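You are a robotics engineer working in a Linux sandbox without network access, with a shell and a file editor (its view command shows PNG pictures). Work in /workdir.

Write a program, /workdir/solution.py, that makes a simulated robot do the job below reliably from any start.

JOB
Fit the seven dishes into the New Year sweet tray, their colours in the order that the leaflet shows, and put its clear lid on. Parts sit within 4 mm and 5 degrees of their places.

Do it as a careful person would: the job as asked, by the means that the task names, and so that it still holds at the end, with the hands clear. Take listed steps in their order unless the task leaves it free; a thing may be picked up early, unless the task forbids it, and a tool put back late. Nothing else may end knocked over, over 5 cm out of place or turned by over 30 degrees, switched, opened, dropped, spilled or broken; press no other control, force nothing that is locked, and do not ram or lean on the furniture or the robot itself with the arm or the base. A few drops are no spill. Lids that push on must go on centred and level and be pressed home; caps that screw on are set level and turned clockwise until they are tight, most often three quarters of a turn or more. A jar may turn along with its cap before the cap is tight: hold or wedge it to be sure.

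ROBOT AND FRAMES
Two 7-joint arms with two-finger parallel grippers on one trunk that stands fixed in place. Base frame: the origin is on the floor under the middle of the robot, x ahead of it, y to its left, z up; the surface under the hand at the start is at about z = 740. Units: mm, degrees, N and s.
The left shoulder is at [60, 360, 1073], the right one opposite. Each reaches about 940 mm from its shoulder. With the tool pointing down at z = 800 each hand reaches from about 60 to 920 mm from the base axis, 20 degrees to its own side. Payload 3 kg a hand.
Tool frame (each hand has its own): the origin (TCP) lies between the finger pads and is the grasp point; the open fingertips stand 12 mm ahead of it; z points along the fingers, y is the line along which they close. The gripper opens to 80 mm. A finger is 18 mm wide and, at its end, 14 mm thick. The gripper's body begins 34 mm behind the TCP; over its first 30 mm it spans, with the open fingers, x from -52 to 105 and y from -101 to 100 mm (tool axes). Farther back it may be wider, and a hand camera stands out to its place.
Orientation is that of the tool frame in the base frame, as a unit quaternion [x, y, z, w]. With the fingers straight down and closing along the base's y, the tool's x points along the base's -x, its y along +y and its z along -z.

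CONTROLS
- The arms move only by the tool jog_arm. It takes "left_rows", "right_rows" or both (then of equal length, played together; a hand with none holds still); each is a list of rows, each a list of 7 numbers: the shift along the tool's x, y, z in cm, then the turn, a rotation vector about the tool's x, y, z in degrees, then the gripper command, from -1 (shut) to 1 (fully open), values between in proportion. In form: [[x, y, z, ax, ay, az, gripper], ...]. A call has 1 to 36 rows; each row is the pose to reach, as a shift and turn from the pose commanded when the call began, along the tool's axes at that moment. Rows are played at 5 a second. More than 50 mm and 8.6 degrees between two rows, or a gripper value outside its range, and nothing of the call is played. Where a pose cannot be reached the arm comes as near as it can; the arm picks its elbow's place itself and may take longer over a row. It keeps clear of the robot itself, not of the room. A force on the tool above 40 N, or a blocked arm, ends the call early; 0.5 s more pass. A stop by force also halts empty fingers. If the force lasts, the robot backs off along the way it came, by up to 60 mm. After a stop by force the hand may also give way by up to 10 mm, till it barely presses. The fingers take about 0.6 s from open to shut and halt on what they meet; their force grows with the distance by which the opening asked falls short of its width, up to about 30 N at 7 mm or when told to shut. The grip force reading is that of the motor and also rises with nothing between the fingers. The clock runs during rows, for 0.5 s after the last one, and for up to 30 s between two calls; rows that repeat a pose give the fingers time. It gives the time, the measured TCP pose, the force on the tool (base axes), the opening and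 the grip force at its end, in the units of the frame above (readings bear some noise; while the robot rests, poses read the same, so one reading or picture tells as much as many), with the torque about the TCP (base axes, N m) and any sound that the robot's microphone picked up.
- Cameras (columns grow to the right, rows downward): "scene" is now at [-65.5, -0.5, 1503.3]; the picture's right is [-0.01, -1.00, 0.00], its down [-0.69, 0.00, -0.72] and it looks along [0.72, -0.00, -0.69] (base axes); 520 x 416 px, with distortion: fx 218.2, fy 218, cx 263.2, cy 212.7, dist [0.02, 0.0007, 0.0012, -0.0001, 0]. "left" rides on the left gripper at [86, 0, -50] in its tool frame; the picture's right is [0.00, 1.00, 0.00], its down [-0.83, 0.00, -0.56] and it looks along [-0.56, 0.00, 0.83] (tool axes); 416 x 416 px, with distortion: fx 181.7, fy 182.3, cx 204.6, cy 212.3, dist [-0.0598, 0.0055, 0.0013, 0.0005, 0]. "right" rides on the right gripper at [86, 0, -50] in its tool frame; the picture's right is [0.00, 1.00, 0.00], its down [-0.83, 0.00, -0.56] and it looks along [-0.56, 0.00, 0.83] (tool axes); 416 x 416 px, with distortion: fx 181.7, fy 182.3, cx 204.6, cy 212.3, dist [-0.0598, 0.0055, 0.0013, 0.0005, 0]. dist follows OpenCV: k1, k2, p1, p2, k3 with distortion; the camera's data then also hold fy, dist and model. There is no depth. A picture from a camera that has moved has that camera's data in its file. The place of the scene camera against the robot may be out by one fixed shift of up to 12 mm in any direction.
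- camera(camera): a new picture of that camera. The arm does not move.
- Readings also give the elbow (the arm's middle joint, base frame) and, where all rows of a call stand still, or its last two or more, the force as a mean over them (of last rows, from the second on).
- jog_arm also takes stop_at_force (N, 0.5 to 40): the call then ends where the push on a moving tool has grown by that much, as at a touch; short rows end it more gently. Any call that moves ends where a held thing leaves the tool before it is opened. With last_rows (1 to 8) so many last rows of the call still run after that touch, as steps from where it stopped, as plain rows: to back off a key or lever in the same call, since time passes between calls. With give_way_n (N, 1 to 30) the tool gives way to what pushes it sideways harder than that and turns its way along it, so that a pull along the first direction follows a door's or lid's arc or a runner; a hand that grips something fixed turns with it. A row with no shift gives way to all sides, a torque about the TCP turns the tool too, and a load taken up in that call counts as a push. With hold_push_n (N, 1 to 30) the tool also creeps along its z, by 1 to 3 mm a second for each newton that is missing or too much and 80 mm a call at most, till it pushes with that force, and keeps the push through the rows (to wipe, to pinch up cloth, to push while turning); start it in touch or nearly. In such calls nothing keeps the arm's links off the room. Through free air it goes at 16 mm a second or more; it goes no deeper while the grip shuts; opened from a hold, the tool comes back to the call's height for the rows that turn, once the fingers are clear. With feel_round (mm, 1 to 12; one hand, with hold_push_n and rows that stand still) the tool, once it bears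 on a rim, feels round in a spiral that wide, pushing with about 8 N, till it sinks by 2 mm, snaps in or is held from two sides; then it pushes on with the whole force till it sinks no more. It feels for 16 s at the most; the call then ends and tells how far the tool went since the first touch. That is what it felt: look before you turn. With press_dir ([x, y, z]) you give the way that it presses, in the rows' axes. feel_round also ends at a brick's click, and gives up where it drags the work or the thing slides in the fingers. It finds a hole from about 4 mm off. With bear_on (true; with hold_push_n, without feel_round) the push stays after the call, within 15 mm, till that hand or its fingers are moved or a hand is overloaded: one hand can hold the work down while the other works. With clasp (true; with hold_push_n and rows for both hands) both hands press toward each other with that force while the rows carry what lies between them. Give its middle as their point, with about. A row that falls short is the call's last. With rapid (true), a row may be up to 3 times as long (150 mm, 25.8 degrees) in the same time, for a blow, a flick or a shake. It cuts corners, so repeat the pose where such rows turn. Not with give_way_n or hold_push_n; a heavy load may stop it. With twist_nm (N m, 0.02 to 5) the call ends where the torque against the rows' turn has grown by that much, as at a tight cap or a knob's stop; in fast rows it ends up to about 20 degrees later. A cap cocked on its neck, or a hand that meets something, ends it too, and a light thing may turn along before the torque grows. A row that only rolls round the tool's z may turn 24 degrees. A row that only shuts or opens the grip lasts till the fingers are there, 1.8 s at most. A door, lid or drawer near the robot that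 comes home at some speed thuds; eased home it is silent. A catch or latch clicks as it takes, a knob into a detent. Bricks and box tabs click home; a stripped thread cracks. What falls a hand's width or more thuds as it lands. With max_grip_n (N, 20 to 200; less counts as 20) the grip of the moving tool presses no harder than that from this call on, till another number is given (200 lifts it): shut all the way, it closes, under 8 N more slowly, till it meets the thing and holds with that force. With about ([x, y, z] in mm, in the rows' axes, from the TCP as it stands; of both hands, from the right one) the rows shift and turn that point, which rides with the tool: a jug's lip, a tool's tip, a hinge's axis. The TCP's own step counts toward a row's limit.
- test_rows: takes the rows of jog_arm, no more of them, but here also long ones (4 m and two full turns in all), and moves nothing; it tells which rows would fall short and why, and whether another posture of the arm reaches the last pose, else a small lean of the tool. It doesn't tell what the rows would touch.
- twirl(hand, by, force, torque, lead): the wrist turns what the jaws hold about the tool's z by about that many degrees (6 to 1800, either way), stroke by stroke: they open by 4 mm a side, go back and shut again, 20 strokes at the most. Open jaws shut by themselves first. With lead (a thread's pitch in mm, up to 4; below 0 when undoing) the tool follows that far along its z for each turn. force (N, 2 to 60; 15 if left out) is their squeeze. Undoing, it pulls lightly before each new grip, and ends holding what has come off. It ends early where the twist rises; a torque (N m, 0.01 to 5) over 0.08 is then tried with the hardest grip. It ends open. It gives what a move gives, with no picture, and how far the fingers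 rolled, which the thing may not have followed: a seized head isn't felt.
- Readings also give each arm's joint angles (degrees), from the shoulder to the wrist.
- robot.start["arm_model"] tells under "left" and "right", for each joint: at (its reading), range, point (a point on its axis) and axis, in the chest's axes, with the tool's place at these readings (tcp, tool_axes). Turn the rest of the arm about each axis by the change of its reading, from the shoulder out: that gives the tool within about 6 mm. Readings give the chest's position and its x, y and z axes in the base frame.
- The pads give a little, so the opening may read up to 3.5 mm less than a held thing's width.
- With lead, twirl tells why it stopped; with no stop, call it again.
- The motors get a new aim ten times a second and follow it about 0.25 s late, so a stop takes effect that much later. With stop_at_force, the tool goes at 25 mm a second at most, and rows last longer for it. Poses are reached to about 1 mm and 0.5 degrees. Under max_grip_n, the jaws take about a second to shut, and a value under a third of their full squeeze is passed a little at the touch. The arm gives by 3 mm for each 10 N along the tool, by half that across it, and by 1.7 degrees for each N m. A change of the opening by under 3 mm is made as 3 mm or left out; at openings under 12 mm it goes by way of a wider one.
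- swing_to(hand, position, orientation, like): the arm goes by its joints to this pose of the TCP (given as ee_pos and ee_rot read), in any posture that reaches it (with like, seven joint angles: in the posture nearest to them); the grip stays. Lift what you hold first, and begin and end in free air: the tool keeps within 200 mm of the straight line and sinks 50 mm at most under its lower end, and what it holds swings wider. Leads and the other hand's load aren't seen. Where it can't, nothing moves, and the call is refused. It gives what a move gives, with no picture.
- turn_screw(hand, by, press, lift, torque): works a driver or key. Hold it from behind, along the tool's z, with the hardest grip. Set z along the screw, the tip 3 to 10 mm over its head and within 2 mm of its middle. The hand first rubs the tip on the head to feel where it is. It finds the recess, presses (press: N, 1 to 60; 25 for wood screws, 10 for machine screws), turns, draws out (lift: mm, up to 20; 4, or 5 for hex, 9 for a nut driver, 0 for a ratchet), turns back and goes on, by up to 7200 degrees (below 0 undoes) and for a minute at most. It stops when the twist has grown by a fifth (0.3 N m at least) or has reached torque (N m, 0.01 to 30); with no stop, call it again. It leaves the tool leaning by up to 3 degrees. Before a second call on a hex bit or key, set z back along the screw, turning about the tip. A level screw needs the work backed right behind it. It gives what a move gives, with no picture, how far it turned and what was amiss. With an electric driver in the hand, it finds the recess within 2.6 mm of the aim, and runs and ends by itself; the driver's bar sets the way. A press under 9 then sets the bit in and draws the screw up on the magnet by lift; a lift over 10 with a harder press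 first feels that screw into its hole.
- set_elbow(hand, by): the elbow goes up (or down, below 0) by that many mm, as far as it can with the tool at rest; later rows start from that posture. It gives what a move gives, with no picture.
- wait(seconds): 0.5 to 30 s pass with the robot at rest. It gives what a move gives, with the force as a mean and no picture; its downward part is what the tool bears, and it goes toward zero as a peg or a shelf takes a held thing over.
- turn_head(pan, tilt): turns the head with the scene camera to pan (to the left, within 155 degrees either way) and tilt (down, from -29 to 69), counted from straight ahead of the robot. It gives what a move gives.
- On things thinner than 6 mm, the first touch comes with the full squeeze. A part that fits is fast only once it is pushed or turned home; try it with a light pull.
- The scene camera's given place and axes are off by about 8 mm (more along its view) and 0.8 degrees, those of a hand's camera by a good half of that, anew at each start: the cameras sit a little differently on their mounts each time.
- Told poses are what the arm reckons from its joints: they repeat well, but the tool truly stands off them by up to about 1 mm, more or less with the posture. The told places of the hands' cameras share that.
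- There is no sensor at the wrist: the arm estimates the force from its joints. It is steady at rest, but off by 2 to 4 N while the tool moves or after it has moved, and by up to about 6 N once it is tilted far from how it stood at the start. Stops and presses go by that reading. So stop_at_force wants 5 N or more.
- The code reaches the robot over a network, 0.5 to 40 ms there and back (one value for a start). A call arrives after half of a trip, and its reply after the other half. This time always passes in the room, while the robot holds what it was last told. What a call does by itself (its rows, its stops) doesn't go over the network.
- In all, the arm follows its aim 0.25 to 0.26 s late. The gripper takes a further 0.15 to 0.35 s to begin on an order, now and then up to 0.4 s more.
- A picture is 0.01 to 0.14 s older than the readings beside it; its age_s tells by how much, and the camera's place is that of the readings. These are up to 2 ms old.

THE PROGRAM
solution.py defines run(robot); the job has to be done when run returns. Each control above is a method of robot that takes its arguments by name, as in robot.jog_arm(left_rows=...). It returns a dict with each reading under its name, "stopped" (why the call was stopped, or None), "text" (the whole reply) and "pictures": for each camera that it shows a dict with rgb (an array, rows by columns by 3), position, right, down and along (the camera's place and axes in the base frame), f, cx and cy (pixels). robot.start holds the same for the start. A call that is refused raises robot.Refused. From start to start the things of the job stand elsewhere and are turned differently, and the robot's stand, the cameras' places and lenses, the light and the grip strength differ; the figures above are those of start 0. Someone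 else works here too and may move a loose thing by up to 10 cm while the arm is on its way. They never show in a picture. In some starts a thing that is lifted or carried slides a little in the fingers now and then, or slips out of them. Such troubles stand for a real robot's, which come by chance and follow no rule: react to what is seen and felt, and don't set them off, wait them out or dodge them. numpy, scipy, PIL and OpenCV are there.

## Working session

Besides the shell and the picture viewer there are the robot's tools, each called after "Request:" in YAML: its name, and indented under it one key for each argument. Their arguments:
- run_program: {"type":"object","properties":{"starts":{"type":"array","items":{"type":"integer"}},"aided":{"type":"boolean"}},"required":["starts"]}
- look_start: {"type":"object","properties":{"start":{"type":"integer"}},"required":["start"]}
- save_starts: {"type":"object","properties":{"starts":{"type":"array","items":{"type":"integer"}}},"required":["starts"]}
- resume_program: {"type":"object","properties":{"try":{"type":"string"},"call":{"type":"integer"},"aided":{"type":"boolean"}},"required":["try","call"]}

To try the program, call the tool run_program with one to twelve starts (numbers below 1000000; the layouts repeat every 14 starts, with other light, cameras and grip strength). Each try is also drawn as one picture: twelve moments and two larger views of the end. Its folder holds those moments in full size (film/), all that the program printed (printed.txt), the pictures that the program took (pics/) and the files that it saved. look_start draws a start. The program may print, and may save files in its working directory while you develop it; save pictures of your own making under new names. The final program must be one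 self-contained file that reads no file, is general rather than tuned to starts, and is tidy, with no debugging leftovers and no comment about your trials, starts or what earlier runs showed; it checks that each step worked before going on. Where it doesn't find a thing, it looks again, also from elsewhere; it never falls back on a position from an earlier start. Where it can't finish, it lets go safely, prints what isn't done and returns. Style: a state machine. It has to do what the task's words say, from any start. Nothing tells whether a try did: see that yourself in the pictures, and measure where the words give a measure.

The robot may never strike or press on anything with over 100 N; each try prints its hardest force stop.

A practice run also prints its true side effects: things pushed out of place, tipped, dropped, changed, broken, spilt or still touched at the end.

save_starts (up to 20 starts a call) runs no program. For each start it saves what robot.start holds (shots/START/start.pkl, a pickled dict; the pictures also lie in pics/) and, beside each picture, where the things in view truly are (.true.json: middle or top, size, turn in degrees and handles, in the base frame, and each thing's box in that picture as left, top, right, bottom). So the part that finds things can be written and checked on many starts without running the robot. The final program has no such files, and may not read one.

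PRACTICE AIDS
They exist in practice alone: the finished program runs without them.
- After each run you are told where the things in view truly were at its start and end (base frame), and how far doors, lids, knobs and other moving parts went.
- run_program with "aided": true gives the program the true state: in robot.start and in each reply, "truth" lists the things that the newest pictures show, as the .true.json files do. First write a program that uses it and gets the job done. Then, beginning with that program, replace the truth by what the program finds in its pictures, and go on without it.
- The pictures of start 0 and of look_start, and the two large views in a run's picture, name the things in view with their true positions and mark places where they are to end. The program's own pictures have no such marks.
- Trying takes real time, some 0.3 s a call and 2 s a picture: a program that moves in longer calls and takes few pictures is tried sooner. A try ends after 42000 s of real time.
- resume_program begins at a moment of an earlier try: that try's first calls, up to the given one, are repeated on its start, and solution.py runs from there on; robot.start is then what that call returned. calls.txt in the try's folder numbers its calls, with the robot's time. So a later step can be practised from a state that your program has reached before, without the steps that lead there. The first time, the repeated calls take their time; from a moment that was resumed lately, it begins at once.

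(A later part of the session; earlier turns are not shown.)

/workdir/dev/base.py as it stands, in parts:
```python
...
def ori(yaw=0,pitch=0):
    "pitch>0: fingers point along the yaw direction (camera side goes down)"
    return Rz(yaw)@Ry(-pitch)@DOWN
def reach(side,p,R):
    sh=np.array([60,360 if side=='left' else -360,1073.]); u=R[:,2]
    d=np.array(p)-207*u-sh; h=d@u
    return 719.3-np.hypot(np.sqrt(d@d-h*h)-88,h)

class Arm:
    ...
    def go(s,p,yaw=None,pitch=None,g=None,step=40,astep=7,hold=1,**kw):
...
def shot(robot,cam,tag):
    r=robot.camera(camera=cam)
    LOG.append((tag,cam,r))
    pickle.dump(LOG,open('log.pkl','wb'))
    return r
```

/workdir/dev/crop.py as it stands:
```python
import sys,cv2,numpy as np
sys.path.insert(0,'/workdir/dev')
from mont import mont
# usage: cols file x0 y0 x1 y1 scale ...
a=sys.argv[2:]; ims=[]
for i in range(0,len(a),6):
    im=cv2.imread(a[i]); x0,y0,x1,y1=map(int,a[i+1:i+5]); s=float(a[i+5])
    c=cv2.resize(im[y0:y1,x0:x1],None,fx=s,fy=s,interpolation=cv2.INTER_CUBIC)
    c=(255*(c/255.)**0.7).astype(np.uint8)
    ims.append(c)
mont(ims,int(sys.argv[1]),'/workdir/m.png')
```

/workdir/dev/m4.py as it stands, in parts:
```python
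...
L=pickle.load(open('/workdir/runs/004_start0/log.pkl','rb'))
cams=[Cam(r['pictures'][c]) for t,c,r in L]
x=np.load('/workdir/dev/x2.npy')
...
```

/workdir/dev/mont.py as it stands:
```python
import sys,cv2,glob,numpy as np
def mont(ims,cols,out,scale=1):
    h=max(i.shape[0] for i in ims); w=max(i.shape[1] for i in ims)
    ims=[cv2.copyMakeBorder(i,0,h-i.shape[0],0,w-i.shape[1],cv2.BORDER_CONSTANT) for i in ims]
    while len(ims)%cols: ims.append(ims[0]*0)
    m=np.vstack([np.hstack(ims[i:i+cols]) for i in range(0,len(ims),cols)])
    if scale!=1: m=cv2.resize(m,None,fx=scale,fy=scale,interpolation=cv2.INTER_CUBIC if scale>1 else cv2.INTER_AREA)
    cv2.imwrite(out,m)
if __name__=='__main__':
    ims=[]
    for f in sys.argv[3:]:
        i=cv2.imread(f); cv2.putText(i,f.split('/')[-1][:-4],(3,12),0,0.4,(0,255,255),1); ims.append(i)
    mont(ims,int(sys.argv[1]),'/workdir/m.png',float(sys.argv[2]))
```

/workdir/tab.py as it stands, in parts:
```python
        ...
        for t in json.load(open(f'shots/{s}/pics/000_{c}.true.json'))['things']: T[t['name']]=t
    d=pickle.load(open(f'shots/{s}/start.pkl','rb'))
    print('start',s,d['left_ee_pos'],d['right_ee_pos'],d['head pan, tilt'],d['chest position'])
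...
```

```bash
cd /workdir; head -26 runs/005_start0/printed.txt | cut -c1-140 | grep -v " 800. \]"; python3 dev/mont.py 4 1 $(ls runs/005_start0/pics/*.png | grep -v 000_ | sed -n '1p;2p;3p;4p;5p;8p;9p;10p;11p;12p;13p;16p')
```

```text
r [ 600. -260.  850.] 0 0 m258 err [ 0.4 -0.3  0.3] [0.  0.2 0. ] F [-0.9, 0.3, 1.6] w 0.0 23.2 J [  6  21   5 127  -3  32  13] 
r [ 600. -260.  800.] 0 0 m253 err [-0.2  0.1  0.1] [-0.1  0.   0. ] F [-1.3, -0.2, 0.8] w 0.0 23.1 J [  6  27   4 127  -4  26  14] 
r [ 600. -260.  760.] 0 0 m246 err [0.1 0.2 0.2] [-0.1 -0.1  0. ] F [-0.5, 1.5, 0.5] w 0.0 23.2 J [  7  33   3 125  -5  22  14] 
r [ 600. -260.  745.] 0 0 m243 err [0.2 0.5 7.6] [ 0.  -0.1  0. ] F [-0.3, 1.9, 0.3] w 0.0 23.1 J [  7  34   3 125  -5  21  14] stopped in r
  tip 740.6
r [ 600. -260.  800.] 0 0 m253 err [ 0.  -0.8  0.1] [-0.1 -0.1 -0.1] F [0.0, 1.4, 0.1] w 0.0 23.3 J [  6  27   4 127  -4  26  13] 
r [ 604. -345.  800.] 0 0 m258 err [-0.2 -0.5 -0.2] [ 0.  -0.1 -0.1] F [0.8, 0.7, 2.2] w 0.0 22.7 J [ -2  27   3 128  -3  25   4] 
r [ 604. -345.  785.] 0 0 m256 err [ 0.1 -0.3 -0.4] [-0.1 -0.1  0. ] F [-0.4, 0.0, 1.7] w 0.0 23.2 J [ -1  29   3 127  -3  24   4] 
r [ 604. -345.  760.] 0 0 m251 err [ 0.5 -0.4 13.5] [-0.1  0.   0. ] F [1.1, 0.3, 1.7] w 0.0 23.3 J [ -1  31   2 127  -3  23   4] stopped in
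  tip 761.5
r [ 604. -345.  800.] 0 0 m258 err [-0.5  0.  -0.4] [-0.1 -0.1  0. ] F [0.7, -0.9, 0.5] w 0.0 23.4 J [ -2  27   3 128  -3  25   4] 
r [ 593. -174.  800.] 0 0 m238 err [-0.6 -0.1 -0.1] [-0.1  0.   0. ] F [-1.2, -0.6, 0.2] w 0.0 23.4 J [ 15  29   4 123  -5  28  23] 
r [ 593. -174.  785.] 0 0 m236 err [-0.7 -0.2  0.3] [-0.1 -0.1  0. ] F [-1.1, -0.4, 2.2] w 0.0 22.8 J [ 15  31   4 123  -5  26  23] 
r [ 593. -174.  760.] 0 0 m231 err [ 0.   0.  13.5] [ 0.  -0.1  0. ] F [0.2, 0.4, 1.4] w 0.0 23.4 J [ 15  33   4 122  -5  25  23] stopped in
  tip 761.5
r [ 593. -174.  800.] 0 0 m238 err [-1.   0.2 -0.4] [ 0.   0.2 -0.1] F [-0.3, 0.5, 0.9] w 0.0 23.2 J [ 14  29   4 123  -4  28  22] 
r [740. -50. 800.] 0 0 m57 err [-0.8  0.4 -0.6] [0.  0.3 0. ] F [0.4, -0.9, 0.7] w 0.0 22.7 J [21 56  4 73 -4 52 27] 
r [740. -50. 770.] 0 0 m53 err [-0.6  0.2 -1. ] [ 0.   0.2 -0.1] F [-1.2, -0.3, 1.0] w 0.0 23.0 J [22 60  4 71 -5 50 27] 
r [740. -50. 748.] 0 0 m49 err [-0.4  0.5 13.7] [ 0.   0.2 -0.1] F [0.3, 0.6, 2.1] w 0.0 23.0 J [22 60  4 70 -5 49 27] stopped in row 14 (ri
  tip 749.7
r [740. -50. 800.] 0 0 m57 err [-0.8 -0.5  0.6] [ 0.1 -0.1 -0.1] F [0.3, 0.4, 0.3] w 0.0 23.2 J [21 56  4 73 -4 51 27] 
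r [ 609.  -199.2  810. ] 51 0 m232 err [ 0.4 -0.9 -0.7] [ 0.  -0.1  0.3] F [-1.2, 0.7, 0.7] w 19.9 0.0 J [  2  30  14 122 -14  30 -26] 
r [ 609.  -199.2  775. ] 51 0 m227 err [ 0.4 -0.7 -0.8] [ 0.  -0.1  0.2] F [-0.7, 0.0, 1.0] w 19.9 0.1 J [  3  34  12 120 -16  27 -24] 
r [ 609.  -199.2  775. ] 51 0 m227 err [ 0.4 -0.7 -0.9] [ 0.  -0.1  0.2] F [-0.6, 0.2, 1.0] w 2.4 29.9 J [  3  34  12 120 -16  27 -24] 
r [ 609.  -199.2  830. ] 51 0 m234 err [ 0.  -1.2 -0.8] [-0.1 -0.   0.2] F [0.0, 0.5, -0.5] w 2.4 30.2 J [  1  27  15 122 -13  32 -26] 
r [ 609.  -259.2  830. ] 111 0 m248 err [ 0.4 -1.5 -0.9] [ 0.  -0.2  0.1] F [-0.5, 2.2, 0.1] w 2.4 29.8 J [-16  27  25 125 -21  32 -86] 
```

View /workdir/m.png

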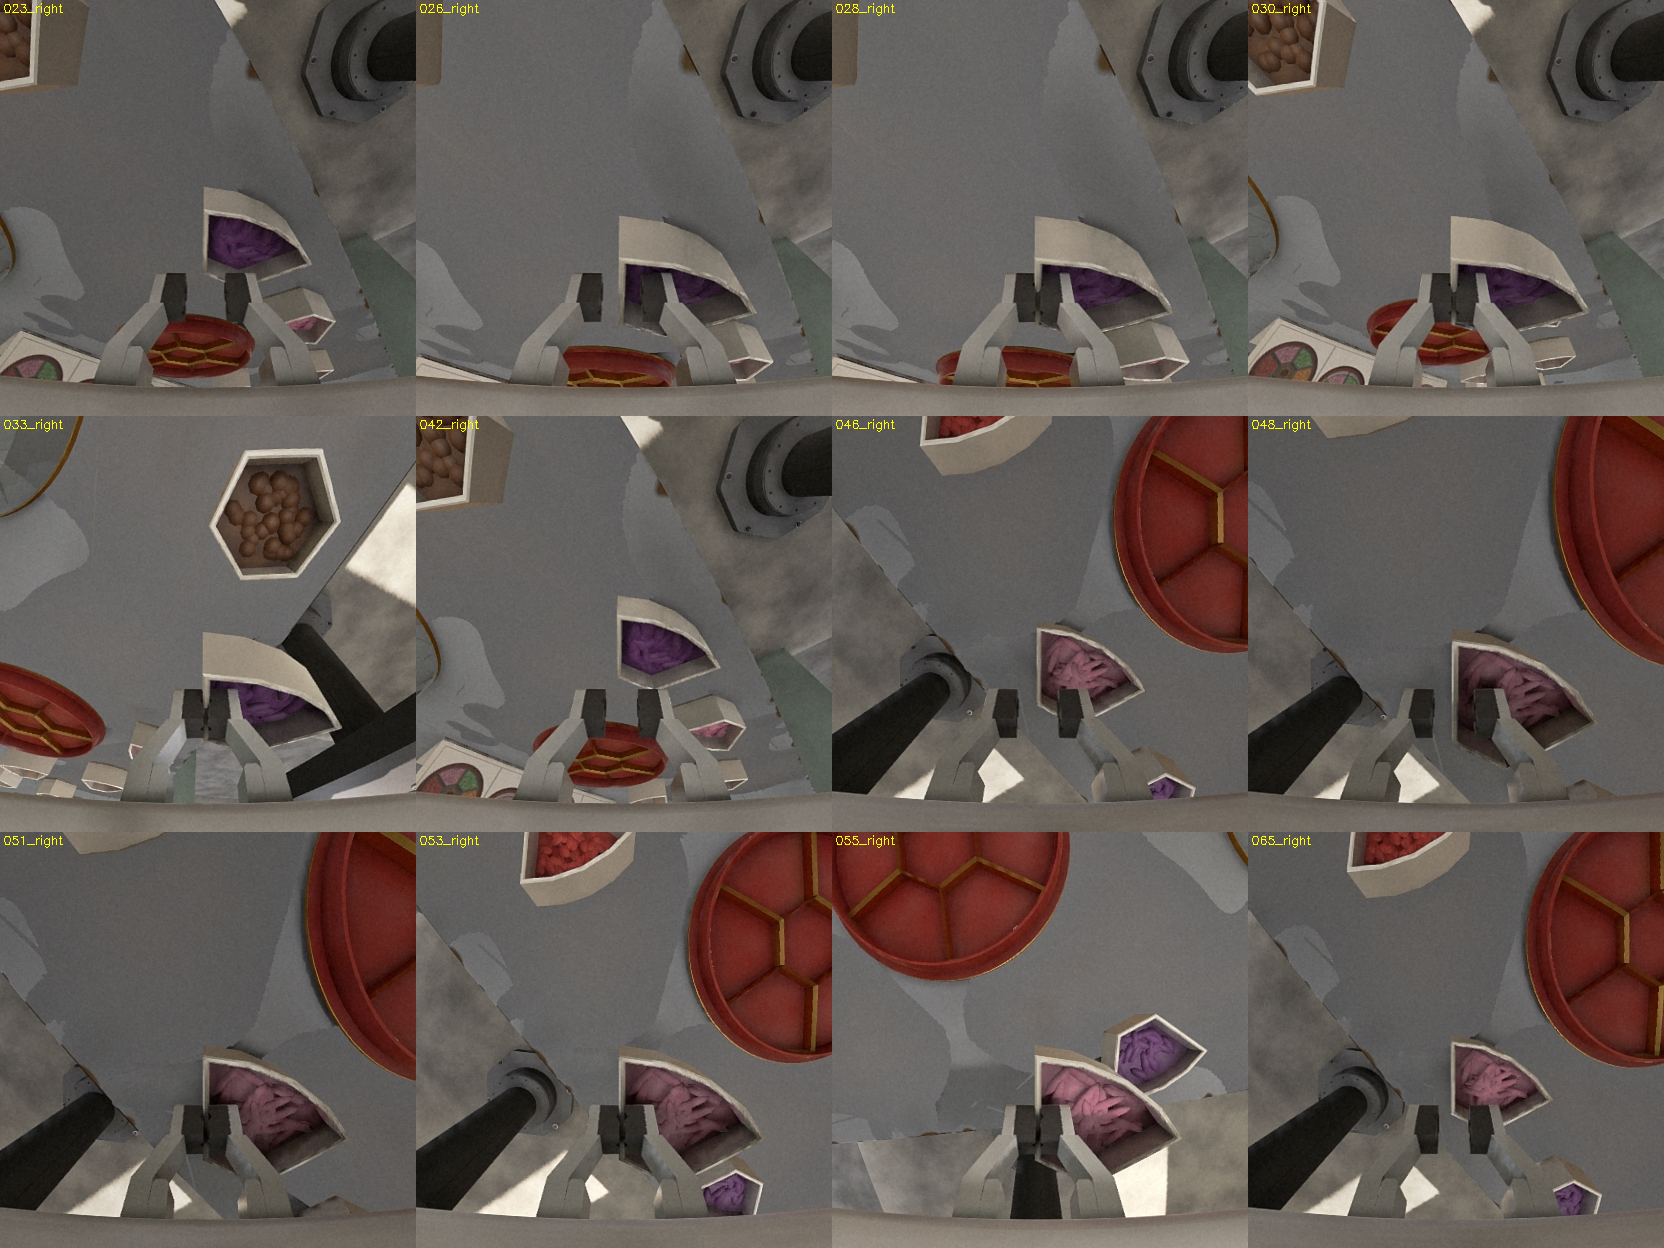

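```bash
cd /workdir
cat > dev/e4.py <<'E'
def run(robot):
    L=Arm(robot,'left'); R=Arm(robot,'right')
    L.go([500,420,1050])
    R.go([650,-150,860],100,0,-0.5)
    def test(p,yaw,pitch):
        rows=[]
        for f in (0.33,0.66,1):
            Q=ori(R.yaw+f*(yaw-R.yaw),f*pitch)
            rows.append([float(x) for x in [*(R.R.T@(np.array(p)+[0,0,45]-R.p)*f/10),*Rot.from_matrix(R.R.T@Q).as_rotvec(degrees=True),0]])
        rows.append([float(x) for x in [*(R.R.T@(np.array(p)-R.p)/10),*rows[-1][3:]]])
        t=time.time(); r=robot.test_rows(right_rows=rows); print(p,yaw,pitch,'m%.0f'%reach('right',p,ori(yaw,pitch)),{k:v for k,v in r.items() if k in('text',) or k not in robot.start})
    for p,yaw,pitch in [([838,-23,785],240,-25),([838,-23,785],250,-25),([797,-41,785],240,-15),([797,-41,785],255,-15),([797,-41,785],240,-25),([870,-23,785],240,-10)]:
        test(p,yaw,pitch)
    # pinch the tray's wall and draw it
    C=np.array([785,-29,0]); a=np.radians(208); e=np.array([np.cos(a),np.sin(a),0]); p=C+98*e
    R.go(p+[0,0,810],118,0); shot(robot,'right','pre')
    R.go(p+[0,0,765],step=4,stop_at_force=8)
    R.go(R.p,g=-1,hold=4); shot(robot,'right','grip')
    d=np.array([-40,-75,0])
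    R.go(R.p+d/2,step=4,stop_at_force=12); shot(robot,'right','pull')
    R.go(R.p+d/2,step=4,stop_at_force=12); shot(robot,'right','pull')
    R.go(R.p,g=-0.5,hold=4); R.go(R.p+[0,0,80]); shot(robot,'right','free')
E
cat dev/base.py dev/e4.py > solution.py
```

```text
(no output)
```

Request:
run_program:
  starts: [0]

```text
start 0: the program ran to its end; ended at 21 s after 20 calls; force stops 0; side effects: none; picture: runs/006_start0/film.png
truly, at the start (base frame, mm): lacquer sweet tray middle [785.0, -29.0, 751.0], turned -92.0 degrees; melon seed dish middle [666.0, 147.0, 756.0], turned -104.0 degrees; candied ginger dish middle [899.0, 265.0, 756.0], turned 88.0 degrees; sweet potato dish middle [593.0, -174.0, 756.0], turned -159.0 degrees; candied kumquat dish middle [808.0, 147.0, 756.0], turned -89.0 degrees; winter melon dish middle [784.0, 314.0, 756.0], turned 117.0 degrees; candied coconut dish middle [605.0, -40.0, 756.0], turned 22.0 degrees; tamarind dish middle [604.0, -345.0, 756.0], turned -65.0 degrees; clear tray lid middle [820.0, -381.0, 773.0], turned -110.0 degrees
truly, at the end (base frame, mm): lacquer sweet tray middle [744.0, -103.0, 751.0], turned -92.0 degrees; melon seed dish middle [666.0, 147.0, 756.0], turned -104.0 degrees; candied ginger dish middle [899.0, 265.0, 756.0], turned 88.0 degrees; sweet potato dish middle [593.0, -174.0, 756.0], turned -159.0 degrees; candied kumquat dish middle [808.0, 147.0, 756.0], turned -89.0 degrees; winter melon dish middle [784.0, 314.0, 756.0], turned 117.0 degrees; candied coconut dish middle [605.0, -40.0, 756.0], turned 22.0 degrees; tamarind dish middle [604.0, -345.0, 756.0], turned -65.0 degrees; clear tray lid middle [820.0, -381.0, 773.0], turned -110.0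 degrees; leaflet middle [1052.0, -1.0, 873.0], turned -89.0 degrees
 -9 140  -3  57  -5] 
r [ 650. -150.  860.] 100 0 m181 err [-0.2  0.5 -0.1] [-0.2  0.1  0.2] F [-1.2, 0.3, 1.7] w 20.1 0.1 J [  5  31  15 110 -12  41 -73] 
[838, -23, 785] 240 -25 m12 {'text': 'every row is in reach', 'every row is in reach': ''}
[838, -23, 785] 250 -25 m3 {'text': 'right hand would fall short: row 3, 4 (row 3: joint 7 at its end (1 is at the shoulder); short by 9.0 mm and 6.0 degrees; another posture of the arm reaches the last pose)', 'right hand would fall short': 'row 3, 4 (row 3: joint 7 at its end (1 is at the shoulder); short by 9.0 mm and 6.0 degrees; another posture of the arm reaches the last pose)'}
[797, -41, 785] 240 -15 m37 {'text': 'every row is in reach', 'every row is in reach': ''}
[797, -41, 785] 255 -15 m28 {'text': 'right hand would fall short: row 3, 4 (row 3: joint 7 at its end (1 is at the shoulder); short by 4.0 mm and 3.0 degrees; another posture of the arm reaches the last pose)', 'right hand would fall short': 'row 3, 4 (row 3: joint 7 at its end (1 is at the shoulder); short by 4.0 mm and 3.0 degrees; another posture of the arm reaches the last pose)'}
[797, -41, 785] 240 -25 m56 {'text': 'every row is in reach', 'every row is in reach': ''}
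[870, -23, 785] 240 -10 m-49 {'text': 'right hand would fall short: row 3, 4 (row 3: the arm is stretched; short by 45.0 mm and 24.0 degrees; no clear posture reaches the last pose from here)', 'right hand would fall short': 'row 3, 4 (row 3: the arm is stretched; short by 45.0 mm and 24.0 degrees; no clear posture reaches the last pose from here)'}
r [698.5 -75.  810. ] 118 0 m106 err [-0.3  0.4 -0.7] [-0.3  0.   0.2] F [-1.0, 0.5, 0.0] w 20.1 0.0 J [ 10  47  17  90 -18  46 -84] 
r [698.5 -75.  765. ] 118 0 m100 err [-0.3  0.2  0.3] [-0.2 -0.  -0. ] F [-0.2, -0.2, 2.0] w 20.1 0.1 J [ 11  52  16  88 -19  42 -83] 
r [698.5 -75.  765. ] 118 0 m100 err [-0.2  0.   0.4] [-0.2 -0.  -0.1] F [0.6, -0.6, 2.0] w 6.1 30.0 J [ 11  52  16  88 -19  42 -83] 
r [ 678.5 -112.5  765. ] 118 0 m132 err [0.3 1.2 0.7] [-0.1 -0.1  0.2] F [-0.1, 4.4, 2.2] w 6.1 30.1 J [  7  48  16  97 -19  38 -85] 
r [ 658.5 -150.   765. ] 118 0 m164 err [0.2 0.8 0.7] [-0.1 -0.1  0.3] F [-0.6, 3.1, 3.4] w 6.1 30.4 J [  4  43  16 105 -20  34 -86] 
r [ 658.5 -150.   765. ] 118 0 m164 err [0.  0.2 0.2] [-0.1 -0.1  0.3] F [-1.0, 0.8, 1.0] w 20.1 0.0 J [  4  43  16 105 -20  34 -86] 
r [ 658.5 -150.   845. ] 118 0 m173 err [ 0.1 -0.2  0.1] [-0.2 -0.1  0.3] F [-0.1, 0.3, 0.2] w 20.1 0.0 J [  1  34  19 108 -17  41 -88]
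```

Request:
save_starts:
  starts: [14,15,16,17,18,19,20,21,22,23,24,25,26,27,28,29,30,31,32,33]

```text
shots/14: start.pkl, pics/000_scene.true.json, pics/000_right.true.json, pics/000_left.true.json
shots/15: start.pkl, pics/000_scene.true.json, pics/000_right.true.json, pics/000_left.true.json
shots/16: start.pkl, pics/000_scene.true.json, pics/000_right.true.json, pics/000_left.true.json
shots/17: start.pkl, pics/000_scene.true.json, pics/000_right.true.json, pics/000_left.true.json
shots/18: start.pkl, pics/000_scene.true.json, pics/000_right.true.json, pics/000_left.true.json
shots/19: start.pkl, pics/000_scene.true.json, pics/000_right.true.json, pics/000_left.true.json
shots/20: start.pkl, pics/000_scene.true.json, pics/000_right.true.json, pics/000_left.true.json
shots/21: start.pkl, pics/000_scene.true.json, pics/000_right.true.json, pics/000_left.true.json
shots/22: start.pkl, pics/000_scene.true.json, pics/000_right.true.json, pics/000_left.true.json
shots/23: start.pkl, pics/000_scene.true.json, pics/000_right.true.json, pics/000_left.true.json
shots/24: start.pkl, pics/000_scene.true.json, pics/000_right.true.json, pics/000_left.true.json
shots/25: start.pkl, pics/000_scene.true.json, pics/000_right.true.json, pics/000_left.true.json
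shots/26: start.pkl, pics/000_scene.true.json, pics/000_right.true.json, pics/000_left.true.json
shots/27: start.pkl, pics/000_scene.true.json, pics/000_right.true.json, pics/000_left.true.json
shots/28: start.pkl, pics/000_scene.true.json, pics/000_right.true.json, pics/000_left.true.json
shots/29: start.pkl, pics/000_scene.true.json, pics/000_right.true.json, pics/000_left.true.json
shots/30: start.pkl, pics/000_scene.true.json, pics/000_right.true.json, pics/000_left.true.json
shots/31: start.pkl, pics/000_scene.true.json, pics/000_right.true.json, pics/000_left.true.json
shots/32: start.pkl, pics/000_scene.true.json, pics/000_right.true.json, pics/000_left.true.json
shots/33: start.pkl, pics/000_scene.true.json, pics/000_right.true.json, pics/000_left.true.json
```

Request:
save_starts:
  starts: [34,35,36,37,38,39,40,41,42,43,44,45,46,47,48,49,50,51,52,53]

```text
shots/34: start.pkl, pics/000_scene.true.json, pics/000_right.true.json, pics/000_left.true.json
shots/35: start.pkl, pics/000_scene.true.json, pics/000_right.true.json, pics/000_left.true.json
shots/36: start.pkl, pics/000_scene.true.json, pics/000_right.true.json, pics/000_left.true.json
shots/37: start.pkl, pics/000_scene.true.json, pics/000_right.true.json, pics/000_left.true.json
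shots/38: start.pkl, pics/000_scene.true.json, pics/000_right.true.json, pics/000_left.true.json
shots/39: start.pkl, pics/000_scene.true.json, pics/000_right.true.json, pics/000_left.true.json
shots/40: start.pkl, pics/000_scene.true.json, pics/000_right.true.json, pics/000_left.true.json
shots/41: start.pkl, pics/000_scene.true.json, pics/000_right.true.json, pics/000_left.true.json
shots/42: start.pkl, pics/000_scene.true.json, pics/000_right.true.json, pics/000_left.true.json
shots/43: start.pkl, pics/000_scene.true.json, pics/000_right.true.json, pics/000_left.true.json
shots/44: start.pkl, pics/000_scene.true.json, pics/000_right.true.json, pics/000_left.true.json
shots/45: start.pkl, pics/000_scene.true.json, pics/000_right.true.json, pics/000_left.true.json
shots/46: start.pkl, pics/000_scene.true.json, pics/000_right.true.json, pics/000_left.true.json
shots/47: start.pkl, pics/000_scene.true.json, pics/000_right.true.json, pics/000_left.true.json
shots/48: start.pkl, pics/000_scene.true.json, pics/000_right.true.json, pics/000_left.true.json
shots/49: start.pkl, pics/000_scene.true.json, pics/000_right.true.json, pics/000_left.true.json
shots/50: start.pkl, pics/000_scene.true.json, pics/000_right.true.json, pics/000_left.true.json
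shots/51: start.pkl, pics/000_scene.true.json, pics/000_right.true.json, pics/000_left.true.json
shots/52: start.pkl, pics/000_scene.true.json, pics/000_right.true.json, pics/000_left.true.json
shots/53: start.pkl, pics/000_scene.true.json, pics/000_right.true.json, pics/000_left.true.json
```

Request:
save_starts:
  starts: [54,55,56,57,58,59,60,61,62,63,64,65,66,67,68,69,70,71,72,73]

```text
shots/54: start.pkl, pics/000_scene.true.json, pics/000_right.true.json, pics/000_left.true.json
shots/55: start.pkl, pics/000_scene.true.json, pics/000_right.true.json, pics/000_left.true.json
shots/56: start.pkl, pics/000_scene.true.json, pics/000_right.true.json, pics/000_left.true.json
shots/57: start.pkl, pics/000_scene.true.json, pics/000_right.true.json, pics/000_left.true.json
shots/58: start.pkl, pics/000_scene.true.json, pics/000_right.true.json, pics/000_left.true.json
shots/59: start.pkl, pics/000_scene.true.json, pics/000_right.true.json, pics/000_left.true.json
shots/60: start.pkl, pics/000_scene.true.json, pics/000_right.true.json, pics/000_left.true.json
shots/61: start.pkl, pics/000_scene.true.json, pics/000_right.true.json, pics/000_left.true.json
shots/62: start.pkl, pics/000_scene.true.json, pics/000_right.true.json, pics/000_left.true.json
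shots/63: start.pkl, pics/000_scene.true.json, pics/000_right.true.json, pics/000_left.true.json
shots/64: start.pkl, pics/000_scene.true.json, pics/000_right.true.json, pics/000_left.true.json
shots/65: start.pkl, pics/000_scene.true.json, pics/000_right.true.json, pics/000_left.true.json
shots/66: start.pkl, pics/000_scene.true.json, pics/000_right.true.json, pics/000_left.true.json
shots/67: start.pkl, pics/000_scene.true.json, pics/000_right.true.json, pics/000_left.true.json
shots/68: start.pkl, pics/000_scene.true.json, pics/000_right.true.json, pics/000_left.true.json
shots/69: start.pkl, pics/000_scene.true.json, pics/000_right.true.json, pics/000_left.true.json
shots/70: start.pkl, pics/000_scene.true.json, pics/000_right.true.json, pics/000_left.true.json
shots/71: start.pkl, pics/000_scene.true.json, pics/000_right.true.json, pics/000_left.true.json
shots/72: start.pkl, pics/000_scene.true.json, pics/000_right.true.json, pics/000_left.true.json
shots/73: start.pkl, pics/000_scene.true.json, pics/000_right.true.json, pics/000_left.true.json
```

```bash
cd /workdir; cat > dev/v1.py <<'E'
import sys,pickle,cv2,numpy as np,json
sys.path.insert(0,'dev'); from mont import mont
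ims=[];fs=[]
for s in range(74):
    d=pickle.load(open(f'shots/{s}/start.pkl','rb')); p=d['pictures']['left']
    fs.append((p['f'],d['pictures']['right']['f'],p['dist'][0],d['pictures']['right']['dist'][0],*p['rgb'].shape[:2]))
    if s>=14:
        im=p['rgb'][90:330,0:290,::-1].copy(); cv2.putText(im,str(s),(3,22),0,0.8,(0,255,255),2); ims.append(im)
mont(ims,10,'m.png',0.66)
fs=np.array(fs); print(fs.min(0),fs.max(0))
for s in (0,14,28,42): print([ (t['centre'],t['yaw']) for t in json.load(open(f'shots/{s}/pics/000_scene.true.json'))['things'][:3]])
E
python3 dev/v1.py
```

```text
[ 1.817e+02  1.817e+02 -5.980e-02 -5.980e-02  4.160e+02  4.160e+02] [ 1.817e+02  1.817e+02 -5.980e-02 -5.980e-02  4.160e+02  4.160e+02]
[([785.0, -29.0, 751.0], -92.0), ([666.0, 147.0, 756.0], -104.0), ([899.0, 265.0, 756.0], 88.0)]
[([785.0, -29.0, 751.0], -92.0), ([666.0, 147.0, 756.0], -104.0), ([898.0, 265.0, 756.0], 88.0)]
[([785.0, -29.0, 751.0], -92.0), ([666.0, 147.0, 756.0], -104.0), ([899.0, 265.0, 756.0], 88.0)]
[([785.0, -29.0, 751.0], -92.0), ([666.0, 147.0, 756.0], -104.0), ([899.0, 265.0, 756.0], 88.0)]
```

View /workdir/m.png

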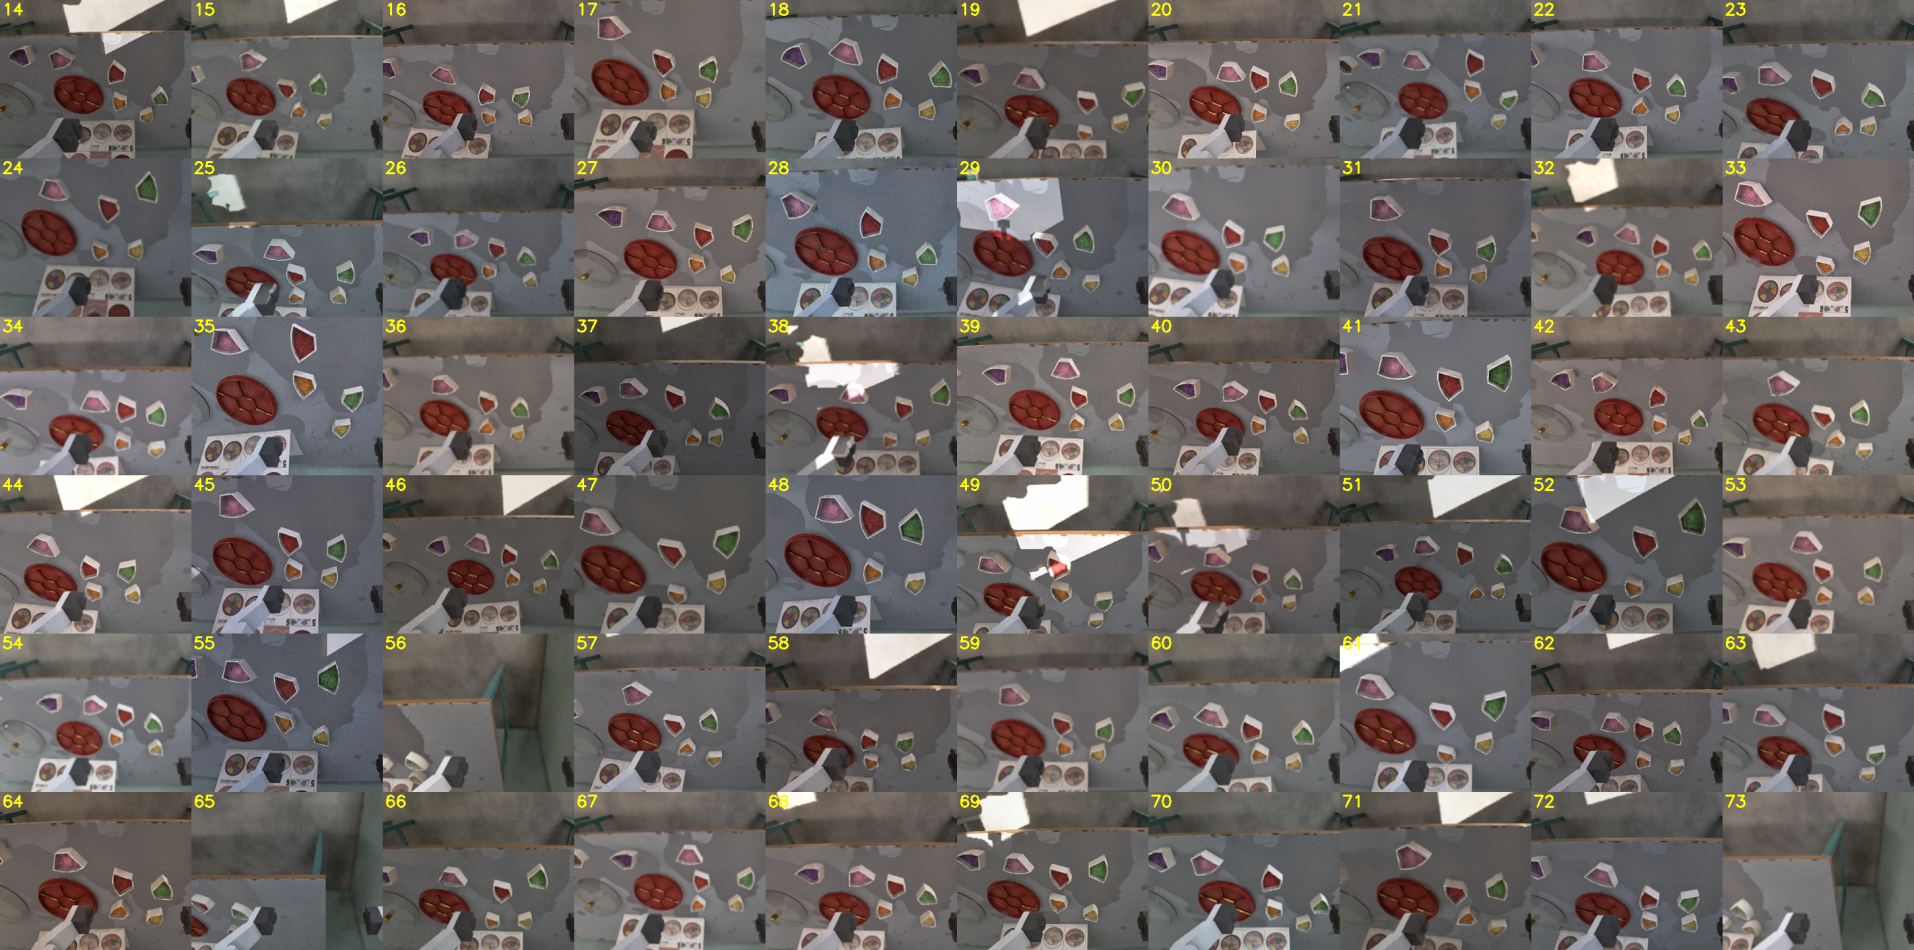

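```bash
cd /workdir
python3 - <<'E'
import pickle,numpy as np
A=[]
for s in range(74):
    d=pickle.load(open(f'shots/{s}/start.pkl','rb'))
    A.append(d['left_ee_pos']+d['right_ee_pos']+d['left_ee_rot']+d['right_ee_rot']+[d['left_width'],d['right_width']])
    if d['left_ee_pos'][1]>380 or d['right_ee_pos'][1]<-380: print(s,d['left_ee_pos'],d['right_ee_pos'],d['left_ee_rot'],d['left_joint angles'],d['right_joint angles'])
A=np.array(A); np.set_printoptions(suppress=True,linewidth=200); print(A.min(0)); print(A.max(0))
E
python3 dev/crop.py 3 shots/29/pics/000_left.png 0 100 200 300 2.5 shots/38/pics/000_right.png 200 100 400 300 2.5 shots/49/pics/000_left.png 30 130 230 330 2.5
```

```text
56 [461.1, 723.5, 983.0] [505.9, -172.3, 1051.1] [0.0, 1.0, 0.0, 0.0] [-40.4, 5.0, -1.8, 126.2, 0.2, 48.8, -42.3] [17.0, -9.6, 5.6, 132.6, 1.1, 57.0, 22.0]
65 [368.8, 645.1, 1011.6] [565.2, -201.4, 1040.5] [0.001, 1.0, 0.001, 0.0] [-43.5, -17.6, 0.7, 147.1, 0.2, 50.5, -42.9] [10.7, -1.2, 6.7, 124.7, 0.2, 56.5, 17.3]
73 [459.3, 725.8, 988.8] [550.8, -243.3, 992.6] [0.0, 1.0, 0.0, 0.001] [-41.8, 4.5, -0.7, 125.9, 0.1, 49.5, -42.6] [9.1, -1.6, 4.3, 132.9, 0.1, 48.7, 13.3]
[ 368.8    139.7    980.3    462.7   -333.9    977.9     -0.002    1.      -0.002   -0.002   -0.001    1.      -0.001   -0.001   79.9     79.9  ]
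[ 654.8    725.8   1087.5    647.9   -166.6   1087.       0.002    1.       0.002    0.001    0.002    1.       0.001    0.003   80.2     80.2  ]
```

View /workdir/m.png

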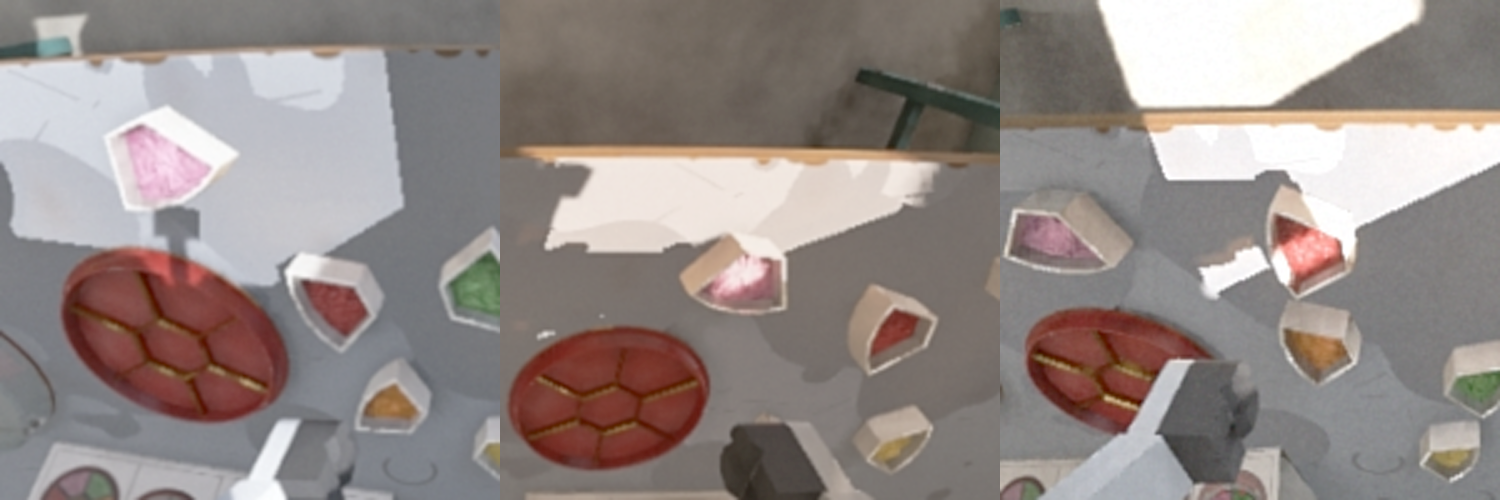

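```bash
cd /workdir; cat > dev/e5.py <<'E'
import builtins
def run(robot):
    global print
    print=lambda *a:None
    T={t['name']:t for t in robot.start['truth']}
    L=Arm(robot,'left'); R=Arm(robot,'right')
    def v(A,tag,p,yaw,pitch,g=None):
        A.go(p,yaw,pitch,g); r=shot(robot,A.side,tag)
        T.update({t['name']:t for t in r['truth']})
    def cal(A,c,yaws):
        for yaw,pitch,h,back in yaws:
            Q=ori(yaw,pitch); look=Q@np.array([-0.35,0,0.937])
            cam=np.array([c[0],c[1],773])-look*h
            p=cam-Q@np.array([86,0,-50]); p[2]=max(p[2],830)
            v(A,'cal',p,yaw,pitch)
    R.go([480,-450,1020])
    v(L,'survey',[700,300,980],0,-10); v(L,'survey',[760,180,980],0,0)
    cal(L,T['melon seed dish']['centre'],[(60,-10,150,0),(-30,0,130,0),(-110,-10,200,0),(-190,-25,150,0)])
    L.go([600,300,950],-90,0); L.go([480,450,1020],0,0)
    v(R,'survey',[700,-300,980],0,-10); v(R,'survey',[740,-80,980],0,-10); v(R,'leaf',[780,-80,980],0,20)
    cal(R,T['sweet potato dish']['centre'],[(-60,-10,150,0),(30,0,130,0),(110,-10,200,0),(190,-25,150,0)])
    c=np.array(T['lacquer sweet tray']['centre'])
    v(R,'tray',[c[0]-20,c[1]-10,835],200,-20,-0.5)
    v(R,'tray',[c[0]-70,c[1]-10,835],120,-15)
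    v(R,'tray',[c[0]-70,c[1]-40,835],20,-10)
    c=np.array(T['clear tray lid']['centre'])
    R.go([720,-250,880],90,0)
    v(R,'lid',[c[0]-30,c[1],850],90,-10,0.2)
    v(R,'lid',[c[0],c[1],845],180,-15)
E
cat dev/base.py dev/e5.py > solution.py
```

```text
(no output)
```

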